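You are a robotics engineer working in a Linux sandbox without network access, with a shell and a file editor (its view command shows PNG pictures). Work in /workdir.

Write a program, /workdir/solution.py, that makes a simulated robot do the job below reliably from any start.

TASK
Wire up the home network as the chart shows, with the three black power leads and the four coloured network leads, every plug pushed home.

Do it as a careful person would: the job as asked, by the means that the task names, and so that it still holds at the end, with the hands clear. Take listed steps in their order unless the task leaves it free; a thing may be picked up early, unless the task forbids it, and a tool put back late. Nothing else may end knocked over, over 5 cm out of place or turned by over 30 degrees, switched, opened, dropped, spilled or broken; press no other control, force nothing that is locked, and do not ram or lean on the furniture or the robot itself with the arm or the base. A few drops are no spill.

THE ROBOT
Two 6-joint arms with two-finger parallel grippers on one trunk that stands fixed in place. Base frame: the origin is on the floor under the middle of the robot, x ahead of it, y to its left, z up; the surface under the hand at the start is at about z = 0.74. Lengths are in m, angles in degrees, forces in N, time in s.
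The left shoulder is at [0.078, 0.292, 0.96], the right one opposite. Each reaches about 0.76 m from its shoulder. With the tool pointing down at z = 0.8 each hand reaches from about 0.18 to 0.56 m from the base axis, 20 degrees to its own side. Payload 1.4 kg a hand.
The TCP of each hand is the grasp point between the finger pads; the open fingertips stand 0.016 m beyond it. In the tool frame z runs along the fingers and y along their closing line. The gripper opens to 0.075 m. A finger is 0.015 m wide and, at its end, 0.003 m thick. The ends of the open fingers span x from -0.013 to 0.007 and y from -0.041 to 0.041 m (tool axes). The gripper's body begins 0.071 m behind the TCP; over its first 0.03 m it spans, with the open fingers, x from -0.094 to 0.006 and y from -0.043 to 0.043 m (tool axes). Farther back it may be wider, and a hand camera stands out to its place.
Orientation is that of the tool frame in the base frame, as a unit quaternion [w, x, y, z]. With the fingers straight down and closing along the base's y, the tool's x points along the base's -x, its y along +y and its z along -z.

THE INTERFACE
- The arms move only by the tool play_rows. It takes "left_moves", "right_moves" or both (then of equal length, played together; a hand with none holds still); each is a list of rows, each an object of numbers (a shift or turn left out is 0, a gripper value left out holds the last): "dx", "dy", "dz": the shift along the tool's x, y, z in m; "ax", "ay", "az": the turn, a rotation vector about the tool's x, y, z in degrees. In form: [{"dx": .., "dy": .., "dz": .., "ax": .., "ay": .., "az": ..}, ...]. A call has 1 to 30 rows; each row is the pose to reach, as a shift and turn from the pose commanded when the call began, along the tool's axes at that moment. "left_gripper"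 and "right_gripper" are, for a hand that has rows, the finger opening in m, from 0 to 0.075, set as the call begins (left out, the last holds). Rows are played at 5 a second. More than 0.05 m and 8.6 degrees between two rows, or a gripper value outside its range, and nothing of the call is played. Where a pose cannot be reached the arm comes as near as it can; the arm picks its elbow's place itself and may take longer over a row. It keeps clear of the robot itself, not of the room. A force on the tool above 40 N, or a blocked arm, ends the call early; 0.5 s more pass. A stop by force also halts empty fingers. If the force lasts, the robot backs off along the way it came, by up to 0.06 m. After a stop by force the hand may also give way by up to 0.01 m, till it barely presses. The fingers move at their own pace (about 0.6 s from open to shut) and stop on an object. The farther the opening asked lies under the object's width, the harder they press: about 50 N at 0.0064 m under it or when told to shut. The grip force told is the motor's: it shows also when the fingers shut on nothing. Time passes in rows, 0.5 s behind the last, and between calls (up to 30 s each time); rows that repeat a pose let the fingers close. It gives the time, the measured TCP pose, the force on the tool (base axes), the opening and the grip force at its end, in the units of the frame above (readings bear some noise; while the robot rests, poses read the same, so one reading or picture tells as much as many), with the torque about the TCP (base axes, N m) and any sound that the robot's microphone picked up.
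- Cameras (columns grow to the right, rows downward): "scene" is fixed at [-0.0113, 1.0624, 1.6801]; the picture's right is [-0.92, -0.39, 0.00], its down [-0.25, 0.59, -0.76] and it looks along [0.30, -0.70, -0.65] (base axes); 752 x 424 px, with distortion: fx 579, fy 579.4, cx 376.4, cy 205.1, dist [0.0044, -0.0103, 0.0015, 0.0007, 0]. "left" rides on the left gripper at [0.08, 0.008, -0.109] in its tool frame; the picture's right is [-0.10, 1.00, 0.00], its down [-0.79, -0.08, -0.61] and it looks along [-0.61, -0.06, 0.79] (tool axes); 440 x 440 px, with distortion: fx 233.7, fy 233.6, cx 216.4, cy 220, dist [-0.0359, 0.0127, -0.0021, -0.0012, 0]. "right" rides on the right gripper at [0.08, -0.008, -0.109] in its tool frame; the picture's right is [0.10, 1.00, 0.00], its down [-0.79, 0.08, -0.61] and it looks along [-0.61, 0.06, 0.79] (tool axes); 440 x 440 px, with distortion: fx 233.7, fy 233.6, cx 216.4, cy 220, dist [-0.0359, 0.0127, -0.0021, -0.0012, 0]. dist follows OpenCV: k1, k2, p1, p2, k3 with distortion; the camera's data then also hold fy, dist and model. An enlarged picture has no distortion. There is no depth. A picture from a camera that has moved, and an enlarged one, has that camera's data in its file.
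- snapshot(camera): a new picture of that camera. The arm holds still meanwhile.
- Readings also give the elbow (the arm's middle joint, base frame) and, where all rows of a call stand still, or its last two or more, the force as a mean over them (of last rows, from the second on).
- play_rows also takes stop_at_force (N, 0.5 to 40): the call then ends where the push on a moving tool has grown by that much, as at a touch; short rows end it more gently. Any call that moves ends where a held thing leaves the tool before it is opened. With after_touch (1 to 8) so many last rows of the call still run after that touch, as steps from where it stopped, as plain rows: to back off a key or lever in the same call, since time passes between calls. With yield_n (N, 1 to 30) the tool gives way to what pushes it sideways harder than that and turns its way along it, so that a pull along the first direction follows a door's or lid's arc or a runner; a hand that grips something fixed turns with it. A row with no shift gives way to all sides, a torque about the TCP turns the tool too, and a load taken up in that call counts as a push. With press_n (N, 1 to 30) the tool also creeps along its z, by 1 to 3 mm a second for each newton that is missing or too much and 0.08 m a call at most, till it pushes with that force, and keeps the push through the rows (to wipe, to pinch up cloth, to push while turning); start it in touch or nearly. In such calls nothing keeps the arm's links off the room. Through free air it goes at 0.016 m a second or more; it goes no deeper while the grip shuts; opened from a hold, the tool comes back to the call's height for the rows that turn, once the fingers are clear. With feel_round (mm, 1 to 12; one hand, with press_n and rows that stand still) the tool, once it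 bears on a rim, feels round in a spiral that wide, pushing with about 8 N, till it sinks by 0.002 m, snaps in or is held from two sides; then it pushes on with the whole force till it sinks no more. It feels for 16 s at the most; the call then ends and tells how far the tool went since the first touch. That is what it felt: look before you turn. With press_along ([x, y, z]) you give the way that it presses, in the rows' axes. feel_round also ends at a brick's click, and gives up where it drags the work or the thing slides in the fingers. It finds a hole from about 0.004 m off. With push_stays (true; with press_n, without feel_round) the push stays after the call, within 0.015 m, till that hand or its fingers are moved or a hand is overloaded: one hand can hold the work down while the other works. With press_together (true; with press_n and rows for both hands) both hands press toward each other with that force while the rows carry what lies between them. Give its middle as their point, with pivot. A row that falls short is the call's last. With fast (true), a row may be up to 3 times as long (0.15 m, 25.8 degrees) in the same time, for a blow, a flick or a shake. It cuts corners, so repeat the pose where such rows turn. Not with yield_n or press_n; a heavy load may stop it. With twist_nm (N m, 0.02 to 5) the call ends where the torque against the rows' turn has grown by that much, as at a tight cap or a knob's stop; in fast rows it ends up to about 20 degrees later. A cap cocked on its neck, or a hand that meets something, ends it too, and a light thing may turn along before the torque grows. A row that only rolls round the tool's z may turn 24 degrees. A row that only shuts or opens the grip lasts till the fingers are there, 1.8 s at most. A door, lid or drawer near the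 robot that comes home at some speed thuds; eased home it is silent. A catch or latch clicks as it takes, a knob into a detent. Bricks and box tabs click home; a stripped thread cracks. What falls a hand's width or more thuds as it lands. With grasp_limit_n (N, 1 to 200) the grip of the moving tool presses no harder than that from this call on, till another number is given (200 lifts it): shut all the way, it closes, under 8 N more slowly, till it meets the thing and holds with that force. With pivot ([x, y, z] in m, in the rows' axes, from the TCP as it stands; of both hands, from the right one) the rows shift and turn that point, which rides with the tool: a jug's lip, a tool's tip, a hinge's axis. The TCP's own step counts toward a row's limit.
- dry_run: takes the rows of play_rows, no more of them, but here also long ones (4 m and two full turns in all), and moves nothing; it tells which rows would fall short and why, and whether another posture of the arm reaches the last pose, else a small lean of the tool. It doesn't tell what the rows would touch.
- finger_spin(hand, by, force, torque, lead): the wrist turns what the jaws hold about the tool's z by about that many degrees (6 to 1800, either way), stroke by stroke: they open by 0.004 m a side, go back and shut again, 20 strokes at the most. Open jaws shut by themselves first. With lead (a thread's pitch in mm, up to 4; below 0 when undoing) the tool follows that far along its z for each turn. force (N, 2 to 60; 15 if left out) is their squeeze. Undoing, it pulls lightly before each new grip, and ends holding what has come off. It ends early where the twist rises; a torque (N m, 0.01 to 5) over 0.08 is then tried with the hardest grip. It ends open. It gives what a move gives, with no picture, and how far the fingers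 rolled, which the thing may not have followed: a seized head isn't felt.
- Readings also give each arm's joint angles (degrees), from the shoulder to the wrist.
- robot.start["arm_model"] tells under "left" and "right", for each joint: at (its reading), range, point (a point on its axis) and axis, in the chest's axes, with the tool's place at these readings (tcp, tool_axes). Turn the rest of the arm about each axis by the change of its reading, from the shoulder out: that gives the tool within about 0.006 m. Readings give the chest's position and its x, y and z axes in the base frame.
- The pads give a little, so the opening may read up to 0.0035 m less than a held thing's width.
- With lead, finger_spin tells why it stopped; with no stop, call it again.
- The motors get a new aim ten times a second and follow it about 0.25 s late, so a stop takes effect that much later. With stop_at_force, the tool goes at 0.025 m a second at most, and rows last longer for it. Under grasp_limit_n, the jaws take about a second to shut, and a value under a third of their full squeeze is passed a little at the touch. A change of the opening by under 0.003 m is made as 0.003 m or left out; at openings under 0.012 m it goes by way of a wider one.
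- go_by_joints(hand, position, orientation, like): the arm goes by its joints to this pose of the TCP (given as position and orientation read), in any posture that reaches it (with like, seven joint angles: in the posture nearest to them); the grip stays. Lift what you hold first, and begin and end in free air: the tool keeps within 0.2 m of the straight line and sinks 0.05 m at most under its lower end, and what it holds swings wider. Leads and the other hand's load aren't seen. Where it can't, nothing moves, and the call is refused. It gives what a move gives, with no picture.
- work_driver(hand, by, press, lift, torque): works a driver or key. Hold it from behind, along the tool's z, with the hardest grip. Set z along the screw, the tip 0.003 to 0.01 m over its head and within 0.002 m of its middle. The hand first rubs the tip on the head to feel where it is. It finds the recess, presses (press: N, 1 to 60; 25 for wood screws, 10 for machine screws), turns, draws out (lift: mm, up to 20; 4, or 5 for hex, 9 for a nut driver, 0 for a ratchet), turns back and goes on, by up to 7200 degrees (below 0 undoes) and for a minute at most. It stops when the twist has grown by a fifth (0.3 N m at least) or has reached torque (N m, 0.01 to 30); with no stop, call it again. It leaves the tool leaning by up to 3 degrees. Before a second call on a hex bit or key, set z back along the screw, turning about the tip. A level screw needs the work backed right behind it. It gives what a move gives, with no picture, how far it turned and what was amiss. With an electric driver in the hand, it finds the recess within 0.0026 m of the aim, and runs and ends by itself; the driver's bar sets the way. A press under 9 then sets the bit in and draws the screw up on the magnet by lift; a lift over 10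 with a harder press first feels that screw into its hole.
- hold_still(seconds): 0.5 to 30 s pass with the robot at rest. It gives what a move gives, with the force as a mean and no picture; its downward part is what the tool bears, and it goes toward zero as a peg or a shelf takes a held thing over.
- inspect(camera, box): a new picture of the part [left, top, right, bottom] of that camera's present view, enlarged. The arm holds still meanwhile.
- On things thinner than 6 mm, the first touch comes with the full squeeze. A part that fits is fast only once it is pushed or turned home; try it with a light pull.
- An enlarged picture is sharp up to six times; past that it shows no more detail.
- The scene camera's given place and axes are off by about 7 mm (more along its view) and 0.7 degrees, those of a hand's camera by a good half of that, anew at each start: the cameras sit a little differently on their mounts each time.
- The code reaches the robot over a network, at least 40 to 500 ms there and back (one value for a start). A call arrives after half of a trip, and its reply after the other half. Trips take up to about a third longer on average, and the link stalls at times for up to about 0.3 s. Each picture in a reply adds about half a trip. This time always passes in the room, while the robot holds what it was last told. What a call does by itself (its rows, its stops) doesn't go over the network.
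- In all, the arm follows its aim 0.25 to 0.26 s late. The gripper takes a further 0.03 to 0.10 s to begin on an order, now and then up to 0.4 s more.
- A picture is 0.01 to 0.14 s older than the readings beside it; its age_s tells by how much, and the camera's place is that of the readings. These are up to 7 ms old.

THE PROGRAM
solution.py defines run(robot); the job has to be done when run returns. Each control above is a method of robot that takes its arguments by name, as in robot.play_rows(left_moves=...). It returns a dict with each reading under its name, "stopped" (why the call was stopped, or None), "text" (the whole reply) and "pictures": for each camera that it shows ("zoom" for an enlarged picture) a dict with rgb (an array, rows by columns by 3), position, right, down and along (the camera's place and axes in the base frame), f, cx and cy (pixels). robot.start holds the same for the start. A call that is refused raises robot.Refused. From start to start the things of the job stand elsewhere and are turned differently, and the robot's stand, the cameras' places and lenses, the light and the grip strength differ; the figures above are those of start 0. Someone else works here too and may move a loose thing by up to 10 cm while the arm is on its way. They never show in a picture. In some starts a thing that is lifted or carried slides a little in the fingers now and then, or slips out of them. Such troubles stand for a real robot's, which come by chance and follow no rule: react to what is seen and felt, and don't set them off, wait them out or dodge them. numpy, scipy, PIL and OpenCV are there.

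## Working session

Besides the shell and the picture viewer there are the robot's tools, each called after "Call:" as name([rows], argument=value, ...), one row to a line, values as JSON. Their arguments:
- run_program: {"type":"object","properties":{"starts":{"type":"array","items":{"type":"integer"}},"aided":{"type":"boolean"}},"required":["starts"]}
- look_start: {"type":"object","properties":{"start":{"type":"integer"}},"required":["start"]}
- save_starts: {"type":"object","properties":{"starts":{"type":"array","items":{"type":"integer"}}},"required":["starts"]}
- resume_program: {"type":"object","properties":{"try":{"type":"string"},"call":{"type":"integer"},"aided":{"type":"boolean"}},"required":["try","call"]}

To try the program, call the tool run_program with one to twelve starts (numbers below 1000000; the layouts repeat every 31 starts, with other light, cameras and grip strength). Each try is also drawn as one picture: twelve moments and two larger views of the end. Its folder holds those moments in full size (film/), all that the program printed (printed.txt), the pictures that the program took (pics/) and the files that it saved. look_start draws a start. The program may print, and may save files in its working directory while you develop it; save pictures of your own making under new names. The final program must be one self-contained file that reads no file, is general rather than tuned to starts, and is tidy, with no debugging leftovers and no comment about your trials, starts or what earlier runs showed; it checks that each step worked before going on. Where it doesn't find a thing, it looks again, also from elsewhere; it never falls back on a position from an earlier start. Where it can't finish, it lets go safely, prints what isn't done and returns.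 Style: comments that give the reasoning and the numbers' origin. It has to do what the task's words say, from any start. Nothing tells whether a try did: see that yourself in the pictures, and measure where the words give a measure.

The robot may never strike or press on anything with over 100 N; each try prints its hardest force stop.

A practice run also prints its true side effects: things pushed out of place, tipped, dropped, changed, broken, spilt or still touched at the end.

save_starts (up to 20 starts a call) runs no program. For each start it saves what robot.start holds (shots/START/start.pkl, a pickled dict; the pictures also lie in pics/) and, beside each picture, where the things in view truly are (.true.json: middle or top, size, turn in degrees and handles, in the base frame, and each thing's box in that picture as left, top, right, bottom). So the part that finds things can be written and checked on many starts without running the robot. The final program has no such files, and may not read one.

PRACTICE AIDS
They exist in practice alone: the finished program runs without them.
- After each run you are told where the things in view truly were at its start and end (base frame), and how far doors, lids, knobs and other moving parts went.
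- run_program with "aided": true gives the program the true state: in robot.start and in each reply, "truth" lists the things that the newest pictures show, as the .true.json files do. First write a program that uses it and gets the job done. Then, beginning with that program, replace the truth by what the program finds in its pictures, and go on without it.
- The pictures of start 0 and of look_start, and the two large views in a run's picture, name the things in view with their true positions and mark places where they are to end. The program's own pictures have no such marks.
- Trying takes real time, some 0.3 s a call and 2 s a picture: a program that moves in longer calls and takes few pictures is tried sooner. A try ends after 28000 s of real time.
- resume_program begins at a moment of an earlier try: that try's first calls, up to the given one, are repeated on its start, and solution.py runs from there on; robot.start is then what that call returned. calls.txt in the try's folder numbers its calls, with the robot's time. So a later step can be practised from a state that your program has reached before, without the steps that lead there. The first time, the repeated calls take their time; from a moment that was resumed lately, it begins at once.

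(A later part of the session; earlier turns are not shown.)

Call:
run_program(starts=[37,40,49,59,46,47,48,50,51,52,53,54])

```text
start 37: the program ran to its end; ended at 2064 s after 1297 calls; force stops 0; side effects: none; picture: runs/032_start37/film.png
truly, at the start (base frame, m): network lead middle [0.405, 0.259, 0.763]; network plug middle [0.488, 0.324, 0.75], turned -142.0 degrees; network plug middle [0.506, 0.275, 0.748], turned 12.0 degrees; power lead middle [0.402, 0.289, 0.746]; power plug middle [0.491, 0.228, 0.747], turned -138.0 degrees; power plug middle [0.447, 0.194, 0.746], turned -138.0 degrees; power lead middle [0.383, 0.04, 0.743]; power plug middle [0.453, 0.119, 0.746], turned -55.0 degrees; power plug middle [0.485, 0.075, 0.746], turned -55.0 degrees; network lead middle [0.398, -0.008, 0.754]; network plug middle [0.503, 0.016, 0.746], turned -106.0 degrees; network plug middle [0.488, -0.035, 0.746], turned -106.0 degrees; power lead middle [0.306, -0.045, 0.743]; power plug middle [0.408, -0.014, 0.746], turned -85.0 degrees; power plug middle [0.411, -0.068, 0.746], turned -89.0 degrees; network lead middle [0.397, -0.266, 0.743]
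truly, at the end (base frame, m): network lead middle [0.448, 0.213, 0.779]; network plug middle [0.547, 0.292, 0.785], turned -90.0 degrees; network plug middle [0.546, 0.151, 0.785], turned -90.0 degrees; power lead middle [0.486, 0.133, 0.778]; power plug middle [0.545, 0.014, 0.785], turned -104.0 degrees; power plug middle [0.545, 0.251, 0.785], turned -89.0 degrees; power lead middle [0.459, 0.083, 0.776]; power plug middle [0.545, 0.191, 0.785], turned -90.0 degrees; power plug middle [0.545, -0.024, 0.785], turned -90.0 degrees; network lead middle [0.467, -0.048, 0.78]; network plug middle [0.547, 0.069, 0.785], turned -90.0 degrees; network plug middle [0.546, -0.157, 0.785], turned -91.0 degrees; power lead middle [0.444, -0.094, 0.765]; power plug middle [0.545, -0.062, 0.785], turned -90.0 degrees; power plug middle [0.544, -0.119, 0.785], turned -89.0 degrees; network lead middle [0.448, -0.263, 0.767]
END 14 TROUBLE 3 FLIP 7 CLEAR 3 laid 15

start 40: the program ran to its end; ended at 2020 s after 1380 calls; force stops 0; side effects: none; picture: runs/032_start40/film.png
truly, at the start (base frame, m): network lead middle [0.361, 0.282, 0.743]; network plug middle [0.452, 0.336, 0.746], turned -72.0 degrees; network plug middle [0.468, 0.289, 0.746], turned -73.0 degrees; power lead middle [0.404, 0.19, 0.743]; power plug middle [0.509, 0.207, 0.746], turned -91.0 degrees; power plug middle [0.505, 0.153, 0.746], turned -98.0 degrees; power lead middle [0.41, 0.05, 0.743]; power plug middle [0.501, 0.107, 0.746], turned -71.0 degrees; power plug middle [0.517, 0.055, 0.746], turned -74.0 degrees; network lead middle [0.354, -0.031, 0.744]; network plug middle [0.458, -0.033, 0.746], turned 96.0 degrees; network plug middle [0.441, -0.075, 0.748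], turned 55.0 degrees; power lead middle [0.403, -0.176, 0.743]; power plug middle [0.5, -0.132, 0.746], turned -80.0 degrees; power plug middle [0.509, -0.186, 0.746], turned -80.0 degrees; network lead middle [0.298, -0.215, 0.747]
truly, at the end (base frame, m): network lead middle [0.449, 0.219, 0.769]; network plug middle [0.546, 0.292, 0.785], turned -90.0 degrees; network plug middle [0.546, 0.151, 0.785], turned -91.0 degrees; power lead middle [0.466, 0.132, 0.772]; power plug middle [0.545, 0.252, 0.785], turned -90.0 degrees; power plug middle [0.545, 0.014, 0.785], turned -91.0 degrees; power lead middle [0.46, 0.083, 0.769]; power plug middle [0.545, 0.191, 0.785], turned -90.0 degrees; power plug middle [0.545, -0.024, 0.785], turned -90.0 degrees; network lead middle [0.463, -0.046, 0.771]; network plug middle [0.547, 0.069, 0.785], turned -90.0 degrees; network plug middle [0.546, -0.157, 0.785], turned -91.0 degrees; power lead middle [0.445, -0.089, 0.763]; power plug middle [0.545, -0.062, 0.785], turned -90.0 degrees; power plug middle [0.545, -0.119, 0.785], turned -90.0 degrees; network lead middle [0.477, -0.258, 0.779]
END 14 TROUBLE 3 FLIP 3 CLEAR 8 laid 10 failed 13

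start 49: the program ran to its end; ended at 2454 s after 1365 calls; force stops 1, the hardest at 40 N; side effects: none; picture: runs/032_start49/film.png
truly, at the start (base frame, m): network lead middle [0.321, 0.236, 0.743]; network plug middle [0.422, 0.273, 0.746], turned -85.0 degrees; network plug middle [0.428, 0.219, 0.746], turned -85.0 degrees; power lead middle [0.319, 0.142, 0.743]; power plug middle [0.425, 0.158, 0.746], turned -96.0 degrees; power plug middle [0.419, 0.105, 0.746], turned -96.0 degrees; power lead middle [0.354, 0.016, 0.743]; power plug middle [0.458, 0.044, 0.746], turned -90.0 degrees; power plug middle [0.458, -0.011, 0.746], turned -90.0 degrees; network lead middle [0.295, 0.001, 0.745]; network plug middle [0.399, 0.033, 0.746], turned -87.0 degrees; network plug middle [0.4, -0.021, 0.746], turned -87.0 degrees; power lead middle [0.266, -0.127, 0.743]; power plug middle [0.353, -0.066, 0.746], turned -70.0 degrees; power plug middle [0.372, -0.117, 0.746], turned -70.0 degrees; network lead middle [0.273, -0.302, 0.743]
truly, at the end (base frame, m): network lead middle [0.399, 0.169, 0.77]; network plug middle [0.496, 0.242, 0.785], turned -91.0 degrees; network plug middle [0.497, 0.101, 0.785], turned -90.0 degrees; power lead middle [0.415, 0.082, 0.774]; power plug middle [0.495, 0.202, 0.785], turned -89.0 degrees; power plug middle [0.495, -0.036, 0.785], turned -91.0 degrees; power lead middle [0.47, 0.004, 0.783]; power plug middle [0.494, 0.14, 0.785], turned -86.0 degrees; power plug middle [0.493, -0.075, 0.785], turned 41.0 degrees; network lead middle [0.411, -0.097, 0.772]; network plug middle [0.495, 0.018, 0.785], turned -86.0 degrees; network plug middle [0.496, -0.207, 0.785], turned -91.0 degrees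; power lead middle [0.395, -0.144, 0.763]; power plug middle [0.495, -0.112, 0.785], turned -90.0 degrees; power plug middle [0.495, -0.169, 0.785], turned -90.0 degrees; network lead middle [0.398, -0.315, 0.768]
END 14 TROUBLE 4 FLIP 2 CLEAR 8 laid 12 failed 7

start 59: the program ran to its end; ended at 1858 s after 1109 calls; force stops 0; side effects: none; picture: runs/032_start59/film.png
truly, at the start (base frame, m): network lead middle [0.347, 0.279, 0.743]; network plug middle [0.44, 0.333, 0.746], turned -74.0 degrees; network plug middle [0.455, 0.281, 0.746], turned -74.0 degrees; power lead middle [0.37, 0.202, 0.743]; power plug middle [0.48, 0.213, 0.746], turned -92.0 degrees; power plug middle [0.464, 0.166, 0.746], turned -97.0 degrees; power lead middle [0.4, 0.107, 0.743]; power plug middle [0.505, 0.106, 0.746], turned -101.0 degrees; power plug middle [0.495, 0.057, 0.746], turned -106.0 degrees; network lead middle [0.375, 0.017, 0.743]; network plug middle [0.482, 0.003, 0.746], turned -112.0 degrees; network plug middle [0.462, -0.047, 0.746], turned -112.0 degrees; power lead middle [0.418, -0.064, 0.747]; power plug middle [0.518, -0.062, 0.746], turned -98.0 degrees; power plug middle [0.511, -0.115, 0.746], turned -98.0 degrees; network lead middle [0.35, -0.167, 0.743]
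truly, at the end (base frame, m): network lead middle [0.448, 0.22, 0.77]; network plug middle [0.546, 0.292, 0.785], turned -90.0 degrees; power lead middle [0.466, 0.132, 0.773]; power plug middle [0.545, 0.252, 0.785], turned -90.0 degrees; power plug middle [0.545, 0.014, 0.785], turned -90.0 degrees; power lead middle [0.46, 0.083, 0.77]; power plug middle [0.545, -0.024, 0.785], turned -90.0 degrees; network lead middle [0.462, -0.045, 0.773]; network plug middle [0.546, 0.069, 0.785], turned -89.0 degrees; network plug middle [0.547, -0.157, 0.785], turned -90.0 degrees; power lead middle [0.45, -0.078, 0.768]; power plug middle [0.545, -0.062, 0.785], turned -90.0 degrees; power plug middle [0.544, -0.119, 0.785], turned -89.0 degrees; network lead middle [0.449, -0.266, 0.766]; network plug middle [0.546, -0.195, 0.785], turned -90.0 degrees; network plug middle [0.546, -0.334, 0.785], turned -90.0 degrees
END 14 TROUBLE 1 CLEAR 11 laid 12 failed 2

start 46: the program ran to its end; ended at 1320 s after 977 calls; force stops 0; side effects: none; picture: runs/032_start46/film.png
truly, at the start (base frame, m): network lead middle [0.299, 0.419, 0.743]; network plug middle [0.405, 0.435, 0.746], turned -96.0 degrees; network plug middle [0.399, 0.381, 0.746], turned -96.0 degrees; power lead middle [0.358, 0.334, 0.743]; power plug middle [0.462, 0.309, 0.746], turned -118.0 degrees; power plug middle [0.437, 0.261, 0.746], turned -118.0 degrees; power lead middle [0.349, 0.221, 0.743]; power plug middle [0.456, 0.223, 0.746], turned -103.0 degrees; power plug middle [0.444, 0.171, 0.746], turned -103.0 degrees; network lead middle [0.327, 0.135, 0.743]; network plug middle [0.431, 0.108, 0.746], turned -119.0 degrees; network plug middle [0.405, 0.061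, 0.746], turned -119.0 degrees; power lead middle [0.289, -0.007, 0.743]; power plug middle [0.396, 0.008, 0.746], turned -92.0 degrees; power plug middle [0.388, -0.043, 0.746], turned -95.0 degrees; network lead middle [0.302, -0.076, 0.744]
truly, at the end (base frame, m): network lead middle [0.398, 0.32, 0.771]; network plug middle [0.496, 0.392, 0.785], turned -90.0 degrees; network plug middle [0.496, 0.251, 0.785], turned -90.0 degrees; power lead middle [0.415, 0.233, 0.774]; power plug middle [0.495, 0.352, 0.785], turned -90.0 degrees; power plug middle [0.495, 0.114, 0.785], turned -90.0 degrees; power lead middle [0.41, 0.184, 0.771]; power plug middle [0.495, 0.291, 0.785], turned -90.0 degrees; network lead middle [0.412, 0.056, 0.772]; network plug middle [0.497, 0.169, 0.785], turned -90.0 degrees; network plug middle [0.496, -0.057, 0.785], turned -91.0 degrees; power lead middle [0.395, 0.011, 0.764]; power plug middle [0.495, 0.038, 0.785], turned -91.0 degrees; power plug middle [0.495, -0.019, 0.785], turned -89.0 degrees; network lead middle [0.399, -0.163, 0.767]; network plug middle [0.496, -0.095, 0.785], turned -90.0 degrees
END 14 CLEAR 8 laid 8 failed 2

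start 47: the program ran to its end; ended at 1555 s after 1123 calls; force stops 0; side effects: none; picture: runs/032_start47/film.png
truly, at the start (base frame, m): network lead middle [0.347, 0.302, 0.743]; network plug middle [0.439, 0.357, 0.746], turned -74.0 degrees; network plug middle [0.454, 0.305, 0.746], turned -73.0 degrees; power lead middle [0.323, 0.217, 0.743]; power plug middle [0.424, 0.253, 0.746], turned -85.0 degrees; power plug middle [0.429, 0.199, 0.746], turned -85.0 degrees; power lead middle [0.364, 0.12, 0.743]; power plug middle [0.467, 0.147, 0.746], turned -90.0 degrees; power plug middle [0.467, 0.093, 0.746], turned -90.0 degrees; network lead middle [0.354, 0.011, 0.743]; network plug middle [0.458, 0.041, 0.746], turned -88.0 degrees; network plug middle [0.459, -0.013, 0.746], turned -88.0 degrees; power lead middle [0.347, -0.14, 0.743]; power plug middle [0.424, -0.065, 0.746], turned -60.0 degrees; power plug middle [0.45, -0.112, 0.746], turned -60.0 degrees; network lead middle [0.268, -0.148, 0.744]
truly, at the end (base frame, m): network lead middle [0.398, 0.271, 0.771]; network plug middle [0.497, 0.342, 0.785], turned -90.0 degrees; network plug middle [0.496, 0.201, 0.785], turned -91.0 degrees; power lead middle [0.415, 0.182, 0.774]; power plug middle [0.495, 0.302, 0.785], turned -89.0 degrees; power plug middle [0.495, 0.064, 0.785], turned -90.0 degrees; power lead middle [0.41, 0.133, 0.77]; power plug middle [0.495, 0.241, 0.785], turned -90.0 degrees; power plug middle [0.495, 0.026, 0.785], turned -90.0 degrees; network lead middle [0.412, 0.006, 0.771]; network plug middle [0.496, 0.119, 0.785], turned -89.0 degrees; network plug middle [0.496, -0.107, 0.785], turned -92.0 degrees; power lead middle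 [0.395, -0.039, 0.763]; power plug middle [0.495, -0.012, 0.785], turned -90.0 degrees; power plug middle [0.495, -0.069, 0.785], turned -89.0 degrees; network lead middle [0.399, -0.216, 0.767]
END 14 TROUBLE 1 CLEAR 10 laid 10 failed 6

start 48: the program ran to its end; ended at 1363 s after 973 calls; force stops 0; side effects: none; picture: runs/032_start48/film.png
truly, at the start (base frame, m): network lead middle [0.374, 0.257, 0.743]; network plug middle [0.45, 0.333, 0.746], turned -60.0 degrees; network plug middle [0.478, 0.287, 0.746], turned -60.0 degrees; power lead middle [0.404, 0.18, 0.743]; power plug middle [0.503, 0.219, 0.746], turned -83.0 degrees; power plug middle [0.51, 0.165, 0.746], turned -83.0 degrees; power lead middle [0.412, 0.092, 0.743]; power plug middle [0.519, 0.1, 0.746], turned -100.0 degrees; power plug middle [0.509, 0.047, 0.746], turned -100.0 degrees; network lead middle [0.371, -0.06, 0.743]; network plug middle [0.459, 0.003, 0.746], turned -69.0 degrees; network plug middle [0.478, -0.047, 0.746], turned -69.0 degrees; power lead middle [0.405, -0.13, 0.744]; power plug middle [0.5, -0.098, 0.746], turned -78.0 degrees; power plug middle [0.512, -0.15, 0.746], turned -78.0 degrees; network lead middle [0.305, -0.159, 0.743]
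truly, at the end (base frame, m): network lead middle [0.449, 0.22, 0.77]; network plug middle [0.547, 0.292, 0.785], turned -90.0 degrees; network plug middle [0.546, 0.151, 0.785], turned -90.0 degrees; power lead middle [0.466, 0.132, 0.772]; power plug middle [0.544, 0.252, 0.784], turned -90.0 degrees; power plug middle [0.545, 0.014, 0.785], turned -90.0 degrees; power lead middle [0.46, 0.083, 0.769]; power plug middle [0.545, 0.191, 0.785], turned -90.0 degrees; power plug middle [0.545, -0.024, 0.785], turned -90.0 degrees; network lead middle [0.462, -0.045, 0.772]; network plug middle [0.546, 0.068, 0.785], turned -89.0 degrees; network plug middle [0.546, -0.157, 0.785], turned -91.0 degrees; power lead middle [0.447, -0.077, 0.764]; power plug middle [0.545, -0.062, 0.785], turned -89.0 degrees; power plug middle [0.545, -0.119, 0.785], turned -90.0 degrees; network lead middle [0.448, -0.266, 0.767]
END 14 CLEAR 10 laid 10

start 50: the program ran to its end; ended at 2109 s after 1371 calls; force stops 0; side effects: none; picture: runs/032_start50/film.png
truly, at the start (base frame, m): network lead middle [0.383, 0.409, 0.743]; network plug middle [0.49, 0.401, 0.746], turned -109.0 degrees; network plug middle [0.473, 0.35, 0.746], turned -109.0 degrees; power lead middle [0.394, 0.212, 0.743]; power plug middle [0.48, 0.275, 0.746], turned -68.0 degrees; power plug middle [0.5, 0.225, 0.746], turned -68.0 degrees; power lead middle [0.4, 0.137, 0.743]; power plug middle [0.497, 0.181, 0.746], turned -78.0 degrees; power plug middle [0.507, 0.127, 0.746], turned -84.0 degrees; network lead middle [0.383, 0.027, 0.743]; network plug middle [0.479, 0.075, 0.746], turned -78.0 degrees; network plug middle [0.491, 0.022, 0.746], turned -80.0 degrees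; power lead middle [0.339, -0.078, 0.743]; power plug middle [0.426, -0.017, 0.746], turned -70.0 degrees; power plug middle [0.445, -0.068, 0.746], turned -70.0 degrees; network lead middle [0.378, -0.218, 0.743]
truly, at the end (base frame, m): network lead middle [0.448, 0.269, 0.77]; network plug middle [0.547, 0.342, 0.785], turned -89.0 degrees; network plug middle [0.547, 0.201, 0.785], turned -90.0 degrees; power lead middle [0.43, 0.283, 0.755]; power plug middle [0.545, 0.302, 0.785], turned -90.0 degrees; power plug middle [0.509, 0.274, 0.746], turned -63.0 degrees; power lead middle [0.427, 0.236, 0.755]; power plug middle [0.545, 0.241, 0.785], turned -90.0 degrees; power plug middle [0.493, 0.158, 0.746], turned -115.0 degrees; network lead middle [0.429, 0.12, 0.756]; network plug middle [0.546, 0.119, 0.785], turned -91.0 degrees; network plug middle [0.496, 0.041, 0.746], turned -119.0 degrees; power lead middle [0.444, -0.038, 0.765]; power plug middle [0.545, -0.012, 0.785], turned -90.0 degrees; power plug middle [0.545, -0.069, 0.785], turned -89.0 degrees; network lead middle [0.45, -0.206, 0.769]
END 11 TROUBLE 1 CLEAR 8 laid 32 Traceback 1

start 51: the program ran to its end; ended at 1669 s after 1161 calls; force stops 0; side effects: none; picture: runs/032_start51/film.png
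truly, at the start (base frame, m): network lead middle [0.335, 0.274, 0.745]; network plug middle [0.413, 0.349, 0.746], turned -60.0 degrees; network plug middle [0.439, 0.3, 0.746], turned -61.0 degrees; power lead middle [0.406, 0.25, 0.743]; power plug middle [0.512, 0.26, 0.746], turned -99.0 degrees; power plug middle [0.503, 0.207, 0.746], turned -99.0 degrees; power lead middle [0.409, 0.111, 0.743]; power plug middle [0.51, 0.147, 0.746], turned -85.0 degrees; power plug middle [0.515, 0.093, 0.746], turned -85.0 degrees; network lead middle [0.381, 0.009, 0.743]; network plug middle [0.481, 0.047, 0.746], turned -83.0 degrees; network plug middle [0.488, -0.006, 0.746], turned -83.0 degrees; power lead middle [0.368, -0.092, 0.743]; power plug middle [0.458, -0.046, 0.746], turned -82.0 degrees; power plug middle [0.481, -0.1, 0.746], turned -83.0 degrees; network lead middle [0.347, -0.121, 0.745]
truly, at the end (base frame, m): network lead middle [0.449, 0.27, 0.769]; network plug middle [0.547, 0.342, 0.785], turned -90.0 degrees; network plug middle [0.547, 0.201, 0.785], turned -90.0 degrees; power lead middle [0.466, 0.182, 0.773]; power plug middle [0.545, 0.302, 0.785], turned -90.0 degrees; power plug middle [0.545, 0.064, 0.785], turned -90.0 degrees; power lead middle [0.46, 0.133, 0.77]; power plug middle [0.545, 0.241, 0.785], turned -90.0 degrees; power plug middle [0.545, 0.026, 0.785], turned -90.0 degrees; network lead middle [0.462, 0.005, 0.772]; network plug middle [0.546, 0.118, 0.785], turned -89.0 degrees; network plug middle [0.546, -0.107, 0.785], turned -91.0 degrees; power lead middle [0.444, -0.039, 0.763]; power plug middle [0.544, -0.012, 0.785], turned -89.0 degrees; power plug middle [0.545, -0.069, 0.785], turned -89.0 degrees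; network lead middle [0.448, -0.213, 0.768]
END 14 CLEAR 10 laid 17 failed 1

start 52: the program ran to its end; ended at 1445 s after 964 calls; force stops 0; side effects: none; picture: runs/032_start52/film.png
truly, at the start (base frame, m): network lead middle [0.319, 0.407, 0.743]; network plug middle [0.399, 0.479, 0.746], turned -63.0 degrees; network plug middle [0.424, 0.431, 0.746], turned -63.0 degrees; power lead middle [0.338, 0.284, 0.743]; power plug middle [0.421, 0.352, 0.746], turned -65.0 degrees; power plug middle [0.444, 0.303, 0.746], turned -65.0 degrees; power lead middle [0.368, 0.202, 0.748]; power plug middle [0.468, 0.24, 0.746], turned -89.0 degrees; power plug middle [0.469, 0.185, 0.746], turned -89.0 degrees; network lead middle [0.285, 0.169, 0.743]; network plug middle [0.393, 0.177, 0.746], turned -100.0 degrees; network plug middle [0.383, 0.124, 0.746], turned -100.0 degrees; power lead middle [0.319, 0.008, 0.743]; power plug middle [0.406, 0.07, 0.746], turned -68.0 degrees; power plug middle [0.425, 0.02, 0.746], turned -68.0 degrees; network lead middle [0.252, -0.089, 0.743]
truly, at the end (base frame, m): network lead middle [0.398, 0.37, 0.77]; network plug middle [0.496, 0.442, 0.785], turned -90.0 degrees; network plug middle [0.496, 0.301, 0.785], turned -91.0 degrees; power lead middle [0.416, 0.282, 0.773]; power plug middle [0.495, 0.402, 0.785], turned -90.0 degrees; power plug middle [0.495, 0.164, 0.785], turned -90.0 degrees; power lead middle [0.41, 0.231, 0.771]; power plug middle [0.495, 0.341, 0.785], turned -90.0 degrees; power plug middle [0.495, 0.126, 0.785], turned -90.0 degrees; network lead middle [0.412, 0.106, 0.772]; network plug middle [0.496, 0.219, 0.785], turned -89.0 degrees; network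 plug middle [0.496, -0.007, 0.785], turned -91.0 degrees; power lead middle [0.395, 0.062, 0.764]; power plug middle [0.495, 0.031, 0.785], turned -90.0 degrees; network lead middle [0.399, -0.113, 0.766]; network plug middle [0.496, -0.045, 0.785], turned -90.0 degrees
END 14 CLEAR 8 laid 8 failed 1

start 53: the program ran to its end; ended at 1867 s after 1235 calls; force stops 0; side effects: none; picture: runs/032_start53/film.png
truly, at the start (base frame, m): network lead middle [0.353, 0.377, 0.743]; network plug middle [0.45, 0.423, 0.746], turned -79.0 degrees; network plug middle [0.46, 0.37, 0.746], turned -79.0 degrees; power lead middle [0.332, 0.222, 0.744]; power plug middle [0.405, 0.293, 0.746], turned -63.0 degrees; power plug middle [0.439, 0.251, 0.746], turned -64.0 degrees; power lead middle [0.342, 0.186, 0.744]; power plug middle [0.446, 0.213, 0.746], turned -88.0 degrees; power plug middle [0.445, 0.158, 0.746], turned -92.0 degrees; network lead middle [0.345, 0.109, 0.743]; network plug middle [0.453, 0.109, 0.746], turned -105.0 degrees; network plug middle [0.44, 0.056, 0.746], turned -105.0 degrees; power lead middle [0.331, -0.056, 0.743]; power plug middle [0.415, 0.009, 0.746], turned -67.0 degrees; power plug middle [0.436, -0.041, 0.746], turned -67.0 degrees; network lead middle [0.272, -0.08, 0.745]
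truly, at the end (base frame, m): network lead middle [0.398, 0.32, 0.771]; network plug middle [0.496, 0.392, 0.785], turned -90.0 degrees; network plug middle [0.496, 0.251, 0.785], turned -90.0 degrees; power lead middle [0.417, 0.23, 0.772]; power plug middle [0.494, 0.352, 0.785], turned -90.0 degrees; power plug middle [0.495, 0.114, 0.785], turned -93.0 degrees; power lead middle [0.411, 0.184, 0.767]; power plug middle [0.494, 0.291, 0.784], turned -90.0 degrees; network lead middle [0.413, 0.055, 0.771]; network plug middle [0.496, 0.169, 0.785], turned -89.0 degrees; network plug middle [0.497, -0.057, 0.785], turned -90.0 degrees; power lead middle [0.395, 0.012, 0.764]; power plug middle [0.495, 0.038, 0.785], turned -90.0 degrees; power plug middle [0.495, -0.019, 0.785], turned -90.0 degrees; network lead middle [0.399, -0.167, 0.766]; network plug middle [0.496, -0.095, 0.785], turned -90.0 degrees
END 14 TROUBLE 1 CLEAR 10 laid 11 failed 7

start 54: the program ran to its end; ended at 2158 s after 1353 calls; force stops 0; side effects: none; picture: runs/032_start54/film.png
truly, at the start (base frame, m): network lead middle [0.376, 0.397, 0.743]; network plug middle [0.481, 0.423, 0.746], turned -91.0 degrees; network plug middle [0.48, 0.369, 0.746], turned -91.0 degrees; power lead middle [0.349, 0.255, 0.744]; power plug middle [0.449, 0.294, 0.746], turned -83.0 degrees; power plug middle [0.455, 0.24, 0.746], turned -83.0 degrees; power lead middle [0.409, 0.221, 0.743]; power plug middle [0.509, 0.261, 0.746], turned -83.0 degrees; power plug middle [0.515, 0.207, 0.746], turned -83.0 degrees; network lead middle [0.399, 0.094, 0.743]; network plug middle [0.504, 0.119, 0.746], turned -91.0 degrees; network plug middle [0.503, 0.065, 0.746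], turned -91.0 degrees; power lead middle [0.385, -0.044, 0.743]; power plug middle [0.489, -0.017, 0.746], turned -90.0 degrees; power plug middle [0.489, -0.071, 0.746], turned -90.0 degrees; network lead middle [0.362, -0.18, 0.743]
truly, at the end (base frame, m): network lead middle [0.376, 0.443, 0.743]; network plug middle [0.479, 0.475, 0.746], turned -86.0 degrees; network plug middle [0.481, 0.421, 0.746], turned -89.0 degrees; power lead middle [0.338, 0.371, 0.743]; power plug middle [0.447, 0.383, 0.746], turned -92.0 degrees; power plug middle [0.433, 0.326, 0.746], turned -105.0 degrees; power lead middle [0.431, 0.266, 0.752]; power plug middle [0.544, 0.291, 0.784], turned -90.0 degrees; power plug middle [0.515, 0.208, 0.746], turned -97.0 degrees; network lead middle [0.417, 0.19, 0.758]; network plug middle [0.546, 0.169, 0.785], turned -90.0 degrees; network plug middle [0.425, 0.09, 0.748], turned -131.0 degrees; power lead middle [0.445, 0.011, 0.765]; power plug middle [0.545, 0.038, 0.785], turned -90.0 degrees; power plug middle [0.545, -0.019, 0.785], turned -89.0 degrees; network lead middle [0.448, -0.163, 0.767]
END 8 TROUBLE 14 CLEAR 7 laid 9 failed 2 Traceback 1
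```

```bash
cd /workdir/dev; python brief.py 032_start50 | cut -c1-190 | grep -v "^$" | head -70
```

```text
85 CLEAR red modem LAN 0.01 (-60,370,6|-20,-3) (-63,394,6|-9,-0) left 0.01 g2.8 laid
106 CLEAR red modem LAN 0.0 (-75,320,6|-16,1) (-75,341,6|-5,-0) left 0.0 g2.8 laid
125 CLEAR black modem 9V 0.0 (-67,250,6|21,0) (-67,308,6|17,-0) left 0.0 g2.0 laid
150 CLEAR black modem 9V 0.0 (-47,199,7|5,1) (-64,253,6|17,-0) left 0.0 g1.6 laid
168 CLEAR black router 12V 0.0 (-50,153,6|10,0) (-64,186,6|17,-0) left 0.0 g1.8 laid
194 CLEAR black router 12V 0.0 (-42,100,6|6,0) (-64,132,6|17,-0) left 0.0 g2.0 laid
216 CLEAR green switch 3 0.03 (-114,-323,6|24,-0) (-114,-402,6|13,-0) right 0.03 g3.0 laid
239 CLEAR green switch 3 0.02 (-139,-273,6|27,0) (-118,-348,6|15,-0) right 0.02 g3.0 laid
262 blue switch 2 r 0.0 (-78,-194,5|22,0) o(-60,-246,6|18,-0) g13.2 HOME
305 blue wall LOFT r 0.0 (-76,-266,6|-43,1) g12.8 HOME
352 green switch 3 r 0.0 (-116,-349,7|13,0) o(-113,-404,6|11,-1) g12.8 HOME
398 green wall STUDY r 0.0 (-130,-370,7|-71,1) g12.8 HOME
438 black backup 5V r 0.0 (-119,-43,6|20,-0) o(-101,-93,6|19,-0) g10.8 HOME
483 black switch 5V r 0.0 (-91,-104,7|-32,0) g10.8 HOME
526 yellow router LAN2 l 0.0 (-67,48,6|12,-1) o(-57,-7,6|8,0) g12.8 HOME
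565 yellow switch 1 N inf (-75,-4,6|-42,-0) shift 0.27 left -108 26 18 00 -101 14 18 g2.8 laid
585 yellow switch 1 N inf (-55,-2,6|-32,0) shift 0.31 left -107 32 18 007 -118 21 18 g2.8 laid
608 yellow switch 1 N inf (-52,-2,6|-31,0) shift 0.31 left -107 30 18 007 -118 20 18 g3.0 laid
628 yellow switch 1 N inf (-56,-2,6|-33,-0) shift 0.33 left -108 32 18 009 -118 20 18 g2.8 laid
652 yellow switch 1 N inf (-51,-3,6|-31,0) shift 0.32 left -105 30 18 008 -118 20 18 g3.0 laid
673 yellow switch 1 N inf (-54,-1,6|-31,-1) shift 0.34 left -107 32 18 01 -118 21 18 g3.0 laid
693 yellow switch 1 N inf (-55,1,6|-32,-0) shift 0.33 left -108 34 18 008 -119 23 18 g2.8 laid
719 yellow switch 1 N inf (-51,-0,6|-31,0) shift 0.34 left -105 32 18 01 -118 21 18 g3.0 laid
742 black router 12V l 0.0 (-60,187,6|18,-1) o(-58,135,6|16,-0) g10.8 tip[-0.1 -0.2] HOME
789 yellow switch 1 N inf (-53,-1,6|-33,-0) shift 0.31 left -107 32 18 007 -118 21 18 g3.0 laid
812 yellow switch 1 N inf (-54,-1,6|-32,0) shift 0.31 left -107 32 18 007 -118 21 18 g3.0 laid
839 yellow switch 1 N inf (-52,0,6|-31,-0) shift 0.32 left -107 32 18 008 -119 22 18 g3.0 laid
861 yellow switch 1 N inf (-54,-1,6|-32,0) shift 0.31 left -107 32 18 007 -118 21 18 g2.8 laid
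 (find [(1.6), (1.56)] 0.28)
887 yellow switch 1 N inf (-52,1,6|-31,0) shift 0.31 left -108 33 18 007 -119 22 18 g2.8 laid
 (find [(1.61), (1.57)] 0.29)
910 yellow switch 1 N inf (-52,0,6|-30,0) shift 0.31 left -106 32 18 007 -119 22 18 g3.0 laid
934 yellow switch 1 N inf (-54,1,6|-32,-0) shift 0.35 left -107 34 18 01 -119 23 18 g3.0 laid
959 yellow switch 1 N inf (-54,2,6|-32,0) shift 0.32 left -107 35 18 007 -119 24 18 g3.0 laid
985 black modem 9V l 0.0 (-67,309,6|20,0) o(-62,254,6|16,-0) g10.8 HOME
1026 yellow switch 1 N inf (-53,2,6|-31,0) shift 0.32 left -107 34 18 007 -119 24 18 g2.8 laid
1051 yellow switch 1 N inf (-50,1,6|-30,-0) shift 0.31 left -105 33 18 007 -119 23 18 g3.0 laid
1072 yellow switch 1 N inf (-54,1,6|-31,-0) shift 0.32 left -107 33 18 007 -119 22 18 g3.0 laid
1097 yellow switch 1 N inf (-54,1,6|-31,0) shift 0.35 left -107 34 18 01 -119 23 18 g3.0 laid
1120 yellow switch 1 N inf (-55,1,6|-32,0) shift 0.32 left -108 34 18 007 -119 23 18 g2.8 laid
1144 yellow switch 1 N inf (-54,0,6|-31,-0) shift 0.32 left -109 33 18 008 -119 22 18 g2.8 laid
1169 yellow switch 1 r 0.18 (-52,-2,6|-31,-0) !1175 no grasp fits the plug as it lies
1201 yellow switch 1 N inf (-54,-1,6|-32,0) shift 0.38 left -107 32 18 01 -119 38 18 g3.2 laid
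1228 red router WAN l 0.0 (-75,341,5|-5,-1) o(-61,394,6|-9,-0) g12.8 HOME
 (find [(1.51), (1.46)] 0.3)
1277 red modem LAN l 0.0 (-143,315,6|58,-1) g13.0 HOME
 (find [(1.04), (1.4)] 0.1)
1347 yellow switch 1 N inf (-47,13,6|-27,-0) shift 0.35 left -103 42 18 01 -119 33 18 g2.8 laid
1371 Traceback (most recent call last):
 File "/workdir/dev/d.py", line 59, in run
  else: job.work()
     ~~~~~~~~^^
 File "/workdir/dev/j.py", line 629, in work
  self.survey(); self.show("checkpoint") #DEV
          ~~~~~~~~~^^^^^^^^^^^^^^
 File "/workdir/dev/d.py", line 31, in show
  if kind=='checkpoint' and s.robot.n>LIMIT: raise RuntimeError('too long')
                        ^^^^^^^^^^^^^^^^^^^^^^^^^^^^^^
RuntimeError: too long
1371 END 11 2218 403
```

```bash
cd /workdir/dev; python brief.py 032_start54 | cut -c1-220 | grep -v "^$" | head -60
```

```text
85 CLEAR red modem LAN 0.0 (-66,345,6|0,0) (-67,398,6|12,-0) left 0.0 g2.8 laid
106 CLEAR red modem LAN 0.0 (-68,288,6|-12,0) (-68,342,6|-1,-0) left 0.0 g2.8 laid
124 CLEAR black modem 9V 0.0 (-97,217,6|6,0) (-98,308,6|17,-0) left 0.0 g1.8 laid
146 CLEAR black modem 9V 0.21 (-93,165,8|-11,5) (-93,250,6|1,-0) left 0.18 g2.1 laid
167 CLEAR black modem 9V 0.02 (-117,194,8|-33,1) (-115,246,6|-17,-0) left 0.02 g2.1 laid
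187 CLEAR green switch 3 0.0 (-47,-371,6|21,0) (-63,-403,6|10,-0) right 0.0 g2.8 laid
207 CLEAR green switch 3 0.03 (-66,-322,6|17,-0) (-65,-350,6|6,-0) right 0.03 g2.8 laid
231 blue switch 2 r 0.0 (-97,-192,5|22,-0) o(-80,-243,6|24,-0) g12.9 HOME
272 blue wall LOFT r 0.0 (-58,-258,5|-34,1) g12.9 HOME
318 green switch 3 r 0.0 (-63,-349,6|6,-1) o(-62,-404,6|8,-0) g12.6 HOME
364 green wall STUDY r 0.0 (-137,-333,7|-71,1) g12.9 HOME
405 black backup 5V l 0.0 (-56,-96,6|-0,-2) o(-58,-150,6|-0,0) g10.9 HOME
447 black switch 5V r 0.0 (-54,-152,7|-28,1) g10.9 HOME
490 yellow router LAN2 l 0.0 (-43,40,6|-1,-1) o(-45,-13,6|0,-0) g12.9 HOME
531 yellow switch 1 l 0.0 (-80,-8,6|-45,1) g12.6 !550 the yellow plug won't go into switch 1
580 yellow switch 1 l 0.5 (-79,-8,6|-33,0) g12.9 !601 the yellow plug won't go into switch 1
631 yellow switch 1 l 0.0 (-59,-8,6|-21,-0) g12.9 !651 the yellow plug won't go into switch 1
681 yellow switch 1 l 0.5 (-59,-9,6|-20,-1) g12.6 !701 the yellow plug won't go into switch 1
731 yellow switch 1 l 0.0 (-39,-8,6|-12,-2) g12.6 !750 the yellow plug won't go into switch 1
780 yellow switch 1 l 0.5 (-39,-9,7|-11,-2) g12.6 !799 the yellow plug won't go into switch 1
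829 yellow switch 1 l 0.0 (-60,8,7|-15,-1) g12.9 !848 the yellow plug won't go into switch 1
878 yellow switch 1 l 1.0 (-58,6,7|-15,-1) shift 0.28 left -102 18 18 001 -83 15 18 g2.4 laid
902 black router 12V l 0.0 (-33,182,7|-14,-2) o(-37,129,6|-0,-0) g10.9 tip0.5 -7.2] miss8 tip0.5 -3.1] miss8 tip[1. 0.4] HOME
981 yellow switch 1 l 0.5 (-38,6,6|-7,-2) g12.9 !1001 the yellow plug won't go into switch 1
 (find [(1.6), (1.45)] 0.29)
1031 yellow switch 1 l 1.5 (-39,5,6|-7,-1) shift 0.41 left -107 20 18 013 -110 33 18 g3.2 laid
 (find [(1.56), (1.45)] 0.26)
1054 yellow switch 1 l 0.0 (-39,32,6|8,-1) g12.9 !1074 the yellow plug won't go into switch 1
 (find [(1.53), (1.42)] 0.3)
1104 yellow switch 1 l 0.0 (-79,24,6|-20,0) g12.6 !1124 the yellow plug won't go into switch 1
 (find [(1.53), (1.44)] 0.28)
1154 yellow switch 1 l 0.0 (-100,20,6|-31,0) g12.9 !1175 the yellow plug won't go into switch 1
 (find [(1.53), (1.42)] 0.29)
1205 yellow switch 1 l 0.0 (-101,-4,6|-34,1) g12.6 !1226 the yellow plug won't go into switch 1
 (find [(1.55), (1.45)] 0.25)
1256 yellow switch 1 l 0.5 (-101,-6,6|-34,0) g12.9 !1277 the yellow plug won't go into switch 1
 (find [(1.51), (1.42)] 0.29)
1307 yellow switch 1 l 0.0 (-123,-9,7|-44,0) g12.9 !1327 the yellow plug won't go into switch 1
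1353 Traceback (most recent call last):
 File "/workdir/dev/d.py", line 59, in run
  else: job.work()
     ~~~~~~~~^^
 File "/workdir/dev/j.py", line 629, in work
  self.survey(); self.show("checkpoint") #DEV
          ~~~~~~~~~^^^^^^^^^^^^^^
 File "/workdir/dev/d.py", line 31, in show
  if kind=='checkpoint' and s.robot.n>LIMIT: raise RuntimeError('too long')
                        ^^^^^^^^^^^^^^^^^^^^^^^^^^^^^^
RuntimeError: too long
1353 END 8 2085 300
```

```bash
cd /workdir/dev; for s in 40 49 47 53; do echo == $s; python brief.py 032_start$s | cut -c1-260 | grep -v "^$" | grep -v "CLEAR.*laid$" | grep -v "find" | grep -v "[0-9)] g1[0-9.]* HOME$"; done
```

```text
== 40
91 FLIP yellow [] 0.12 right [-260. -18. 18.] [-245. -33. 23.] g3.0 laid
121 FLIP blue ['green']
166 green wall STUDY r 0.0 (-187,-371,7|-86,1) g12.7 HOME !211 a blue plug isn't where it was seen
244 FLIP blue [] 0.19 right [-197. -309. 18.] [-245. -323. 23.] g3.4 laid
453 blue wall LOFT r 0.36 (-133,-215,9|63,-6) o(-88,-252,8|14,-2) g12.7 tip[-0.3 -3.3] miss8 tip[-1.2 1.3] HOME
518 blue switch 2 r 0.0 (-63,-377,7|-80,-27) g13.0 miss32 miss32 tip[-0.1 1.7] miss32 miss32 miss32 miss32 !649 the blue plug won't go into switch 2
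918 black router 12V l 0.0 (-65,185,7|29,1) o(-58,137,6|24,1) g10.6 tip[-0.1 -0.3] HOME
1155 red modem LAN l 0.0 (-155,309,7|80,2) g12.7 tip[-3.6 -1.5] miss8 tip[-3.9 -1.5] miss8 tip2.6 -0.9] miss8 tip[-4.3 -0.3] miss8 tip[-3.5 0.8] miss8 tip[2.6 2.4] miss8 !1264 the red plug won't go into modem LAN
1380 END 14 2088 253
== 49
89 DRAG
89 FLIP green [] 0.29 right [-259. -286. 18.] [-161. -286. 21.] g3.4 laid
119 FLIP green [] 0.08 right [-233. -281. 18.] [-245. -365. 23.] g2.8 laid
309 blue switch 2 r 0.0 (-128,-180,7|12,0) o(-118,-231,6|14,-0) g12.7 !329 stopped in row 3 (right hand): the force on the tool changed
444 green switch 3 r 0.0 (-86,-411,6|-20,-0) o(-174,-434,7|-154,2) !455 stopped in row 3 (right hand): the force on the tool changed
485 green switch 3 r 0.66 (-88,-414,10|-26,6) o(-79,-383,6|26,-0) shift 0.35 right -138 -392 18 005 -152 -330 18 g3.1 laid
833 black backup 12V r 0.32 (-66,129,9|84,-7) !839 a black plug isn't where it was seen
894 black backup 12V r 1.03 (-68,129,13|88,3) shift 1.57 right -116 46 22 088 -173 167 18 g10.9 !933 stopped in row 3 (right hand): the force on the tool passed 
959 black backup 12V r 2.18 (-124,136,7|84,2) shift 1.34 right -103 55 22 044 -160 159 18 g2.2 laid
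1030 black modem 9V l 0.0 (-70,305,7|5,3) o(-78,250,7|-2,1) g10.9 tip0.2 -0.1] HOME
1074 black backup 9V l 0.0 (-54,238,8|-1,7) g10.9 miss32 miss32 miss32 HOME
1224 red modem LAN l 0.0 (-149,301,7|78,1) g13.0 tip[-4.7 -0.1] miss8 tip[-4.3 -3.1] miss8 tip[-4.1 0.8] miss8 tip2.4 -0.9] miss8 tip[0.9 1.9] HOME
1365 END 14 2315 302
== 47
351 blue switch 2 r 0.51 (-154,-124,8|77,1) g13.0 tip[2.3 0.9] miss8 tip[-1.3 -1.9] miss16 miss32 tip[0.6 0.8] miss32 miss32 !462 stopped in row 1 (right hand): the arm was blocked (hand on 
752 yellow switch 1 r 0.0 (-77,-4,7|-44,1) g13.0 tip1.7 -2.8] miss8 tip[-0.3 0.3] HOME
1123 END 14 1737 238
== 53
371 blue switch 2 r 0.43 (-145,-142,7|71,-0) g13.0 miss32 miss32 miss32 miss16 miss32 miss32 !500 the blue plug won't go into switch 2
801 yellow switch 1 l 0.0 (-79,-7,6|-45,1) g13.0 tip[-4.1 1.1] miss8 HOME
1028 black backup 9V N inf (-64,255,6|94,-2) shift 1.51 left -122 157 34 06 -177 302 19 g1.8 laid
1096 red router WAN l 0.0 (-63,345,6|11,-0) o(-67,396,6|11,-0) g13.0 tip0. -0.2] HOME
1235 END 14 1905 257
```

```bash
cd /workdir/dev; for s in 37 51 59 46 52; do echo == $s; python brief.py 032_start$s | cut -c1-260 | grep -v "^$" | grep -v "CLEAR.*laid$" | grep -v "find" | grep -v "[0-9)] g1[0-9.]* HOME$"; done
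```

```text
== 37
88 FLIP red [] 0.32 left [-189. 265. 66.] [-245. 380. 23.] g3.0 laid
116 FLIP red ['black']
191 black modem 9V N inf (-169,127,9|112,-2) shift 0.4 left -152 86 20 001 -116 175 18 g2.1 laid
300 FLIP red [] 0.14 left [-235. 384. 19.] [-275. 241. 23.] g3.0 laid
328 FLIP red [] 0.16 left [-298. 242. -6.] [-275. 296. 23.] g0.0 !340 the fingers didn't shut on the cable
373 FLIP red [] 0.43 left [-300. 256. 4.] [-245. 317. 24.] g0.0 !384 the fingers didn't shut on the cable
417 FLIP red [] 0.51 left [-276. 233. 18.] [-245. 321. 23.] g0.0 !429 the fingers didn't shut on the cable
462 FLIP red [] 0.6 left [-265. 243. 18.] [-245. 321. 23.] g3.2 laid
847 yellow router LAN2 N inf (-155,-31,6|69,-1) shift 0.57 right -170 -116 23 022 -124 -27 18 g2.9 laid
867 yellow router LAN2 N inf (-69,-7,10|42,-4) shift 1.06 right -122 -64 31 029 -131 -27 18 g3.2 laid
888 yellow router LAN2 N inf (-75,-10,9|40,-4) shift 0.56 right -128 -67 31 033 -131 -30 18 g3.0 laid
910 yellow router LAN2 N inf (-81,-3,6|47,-7) shift 0.6 right -130 -65 25 02 -131 -24 18 g2.9 laid
930 yellow router LAN2 N inf (-84,1,6|49,-8) shift 0.79 right -134 -70 28 031 -138 -26 18 g3.4 laid
952 yellow router LAN2 N inf (-87,-2,8|51,-5) shift 0.82 right -133 -66 29 026 -137 19 18 g3.0 laid
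1072 black backup 12V l 1.36 (-57,128,6|-21,-1) shift 0.37 left -107 149 18 004 -143 138 18 g2.1 laid
1183 red modem LAN N inf (-219,269,11|109,2) shift 0.38 left -205 228 18 005 -153 254 18 g2.9 laid
1297 END 14 2109 323
== 51
363 blue wall LOFT r 0.0 (-63,-265,9|-36,-2) g12.8 tip[-0.3 -4.7] miss8 tip[-0.5 0.2] HOME
647 yellow switch 1 N inf (-76,-4,6|-41,-0) shift 0.28 left -109 26 18 001 -120 19 18 g2.6 laid
668 yellow switch 1 N inf (-72,-9,6|-44,-0) shift 0.27 left -104 22 18 001 -119 14 18 g2.7 laid
691 yellow switch 1 N inf (-78,-10,6|-44,1) shift 0.26 left -109 21 18 00 -119 14 18 g2.7 laid
711 yellow switch 1 N inf (-79,-11,6|-45,-1) shift 0.27 left -110 20 18 001 -119 13 18 g2.7 laid
731 yellow switch 1 N inf (-76,-11,6|-43,-0) shift 0.26 left -109 19 18 00 -119 13 18 g2.7 laid
753 yellow switch 1 N inf (-78,-12,6|-45,-0) shift 0.26 left -110 18 18 00 -119 11 18 g2.7 laid
774 yellow switch 1 N inf (-78,-13,6|-44,-1) shift 0.27 left -110 18 18 00 -101 7 18 g3.1 laid
849 black router 12V l 0.0 (-63,188,7|12,1) o(-65,132,6|9,0) g10.7 tip0.3 -0.1] HOME
1161 END 14 1847 283
== 59
554 black backup 5V r 0.0 (-28,-41,7|-5,1) !562 a black plug isn't where it was seen
637 yellow router LAN2 l 0.0 (-69,44,6|-18,-1) o(-100,-15,6|-26,-0) g12.6 tip[-2.5 -1.8] miss8 tip2. -1.1] HOME
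698 yellow switch 1 r 3.5 (-95,-22,7|-54,2) shift 0.35 right -123 15 18 003 -120 33 18 g2.7 laid
963 red router WAN l 0.0 (-91,345,5|15,-0) o(-106,397,6|13,-0) g13.0 tip[-1.9 -1.9] miss8 tip[0.3 1.8] HOME
1109 END 14 1890 259
== 46
267 blue switch 2 r 0.0 (-88,-181,6|-26,-1) o(-114,-222,6|-24,-0) g12.8 tip0.2 -0.2] HOME
315 blue wall LOFT r 0.0 (-76,-267,10|-43,-2) g12.8 tip[-0.9 0.6] HOME
363 green switch 3 r 0.0 (-98,-348,6|17,-0) o(-81,-403,6|14,0) g12.8 tip[-0.1 0.3] HOME
414 green wall STUDY r 0.0 (-137,-341,7|-72,2) g12.8 tip1.6 -2.9] miss8 tip[-0.3 0.4] HOME
564 yellow switch 1 l 0.09 (-92,-21,6|-29,0) o(-68,28,6|-29,-0) g12.8 tip[-3.8 1.3] miss8 HOME
719 black backup 12V l 0.0 (-58,126,6|-22,-0) g10.8 tip[-0.1 0.3] HOME
805 black backup 9V l 0.0 (-50,242,6|3,-2) g10.8 tip[-0.2 0.2] HOME
977 END 14 1484 207
== 52
305 blue wall LOFT r 0.0 (-94,-283,11|-51,-4) g13.0 tip[-0.7 0.9] HOME
407 green wall STUDY r 0.0 (-103,-368,6|-69,1) g13.0 tip0.9 -2.8] miss8 tip[-0.6 0.6] HOME
463 black backup 5V l 0.0 (-90,-56,7|22,-1) o(-71,-107,6|20,0) g10.8 tip0.4 -0.1] HOME
511 black switch 5V l 0.0 (-66,-109,6|-16,-1) g10.8 tip0.6 -0.1] HOME
597 yellow switch 1 l 0.0 (-105,-14,7|-57,0) g12.6 tip[-1.2 0.4] HOME
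964 END 14 1629 221
```

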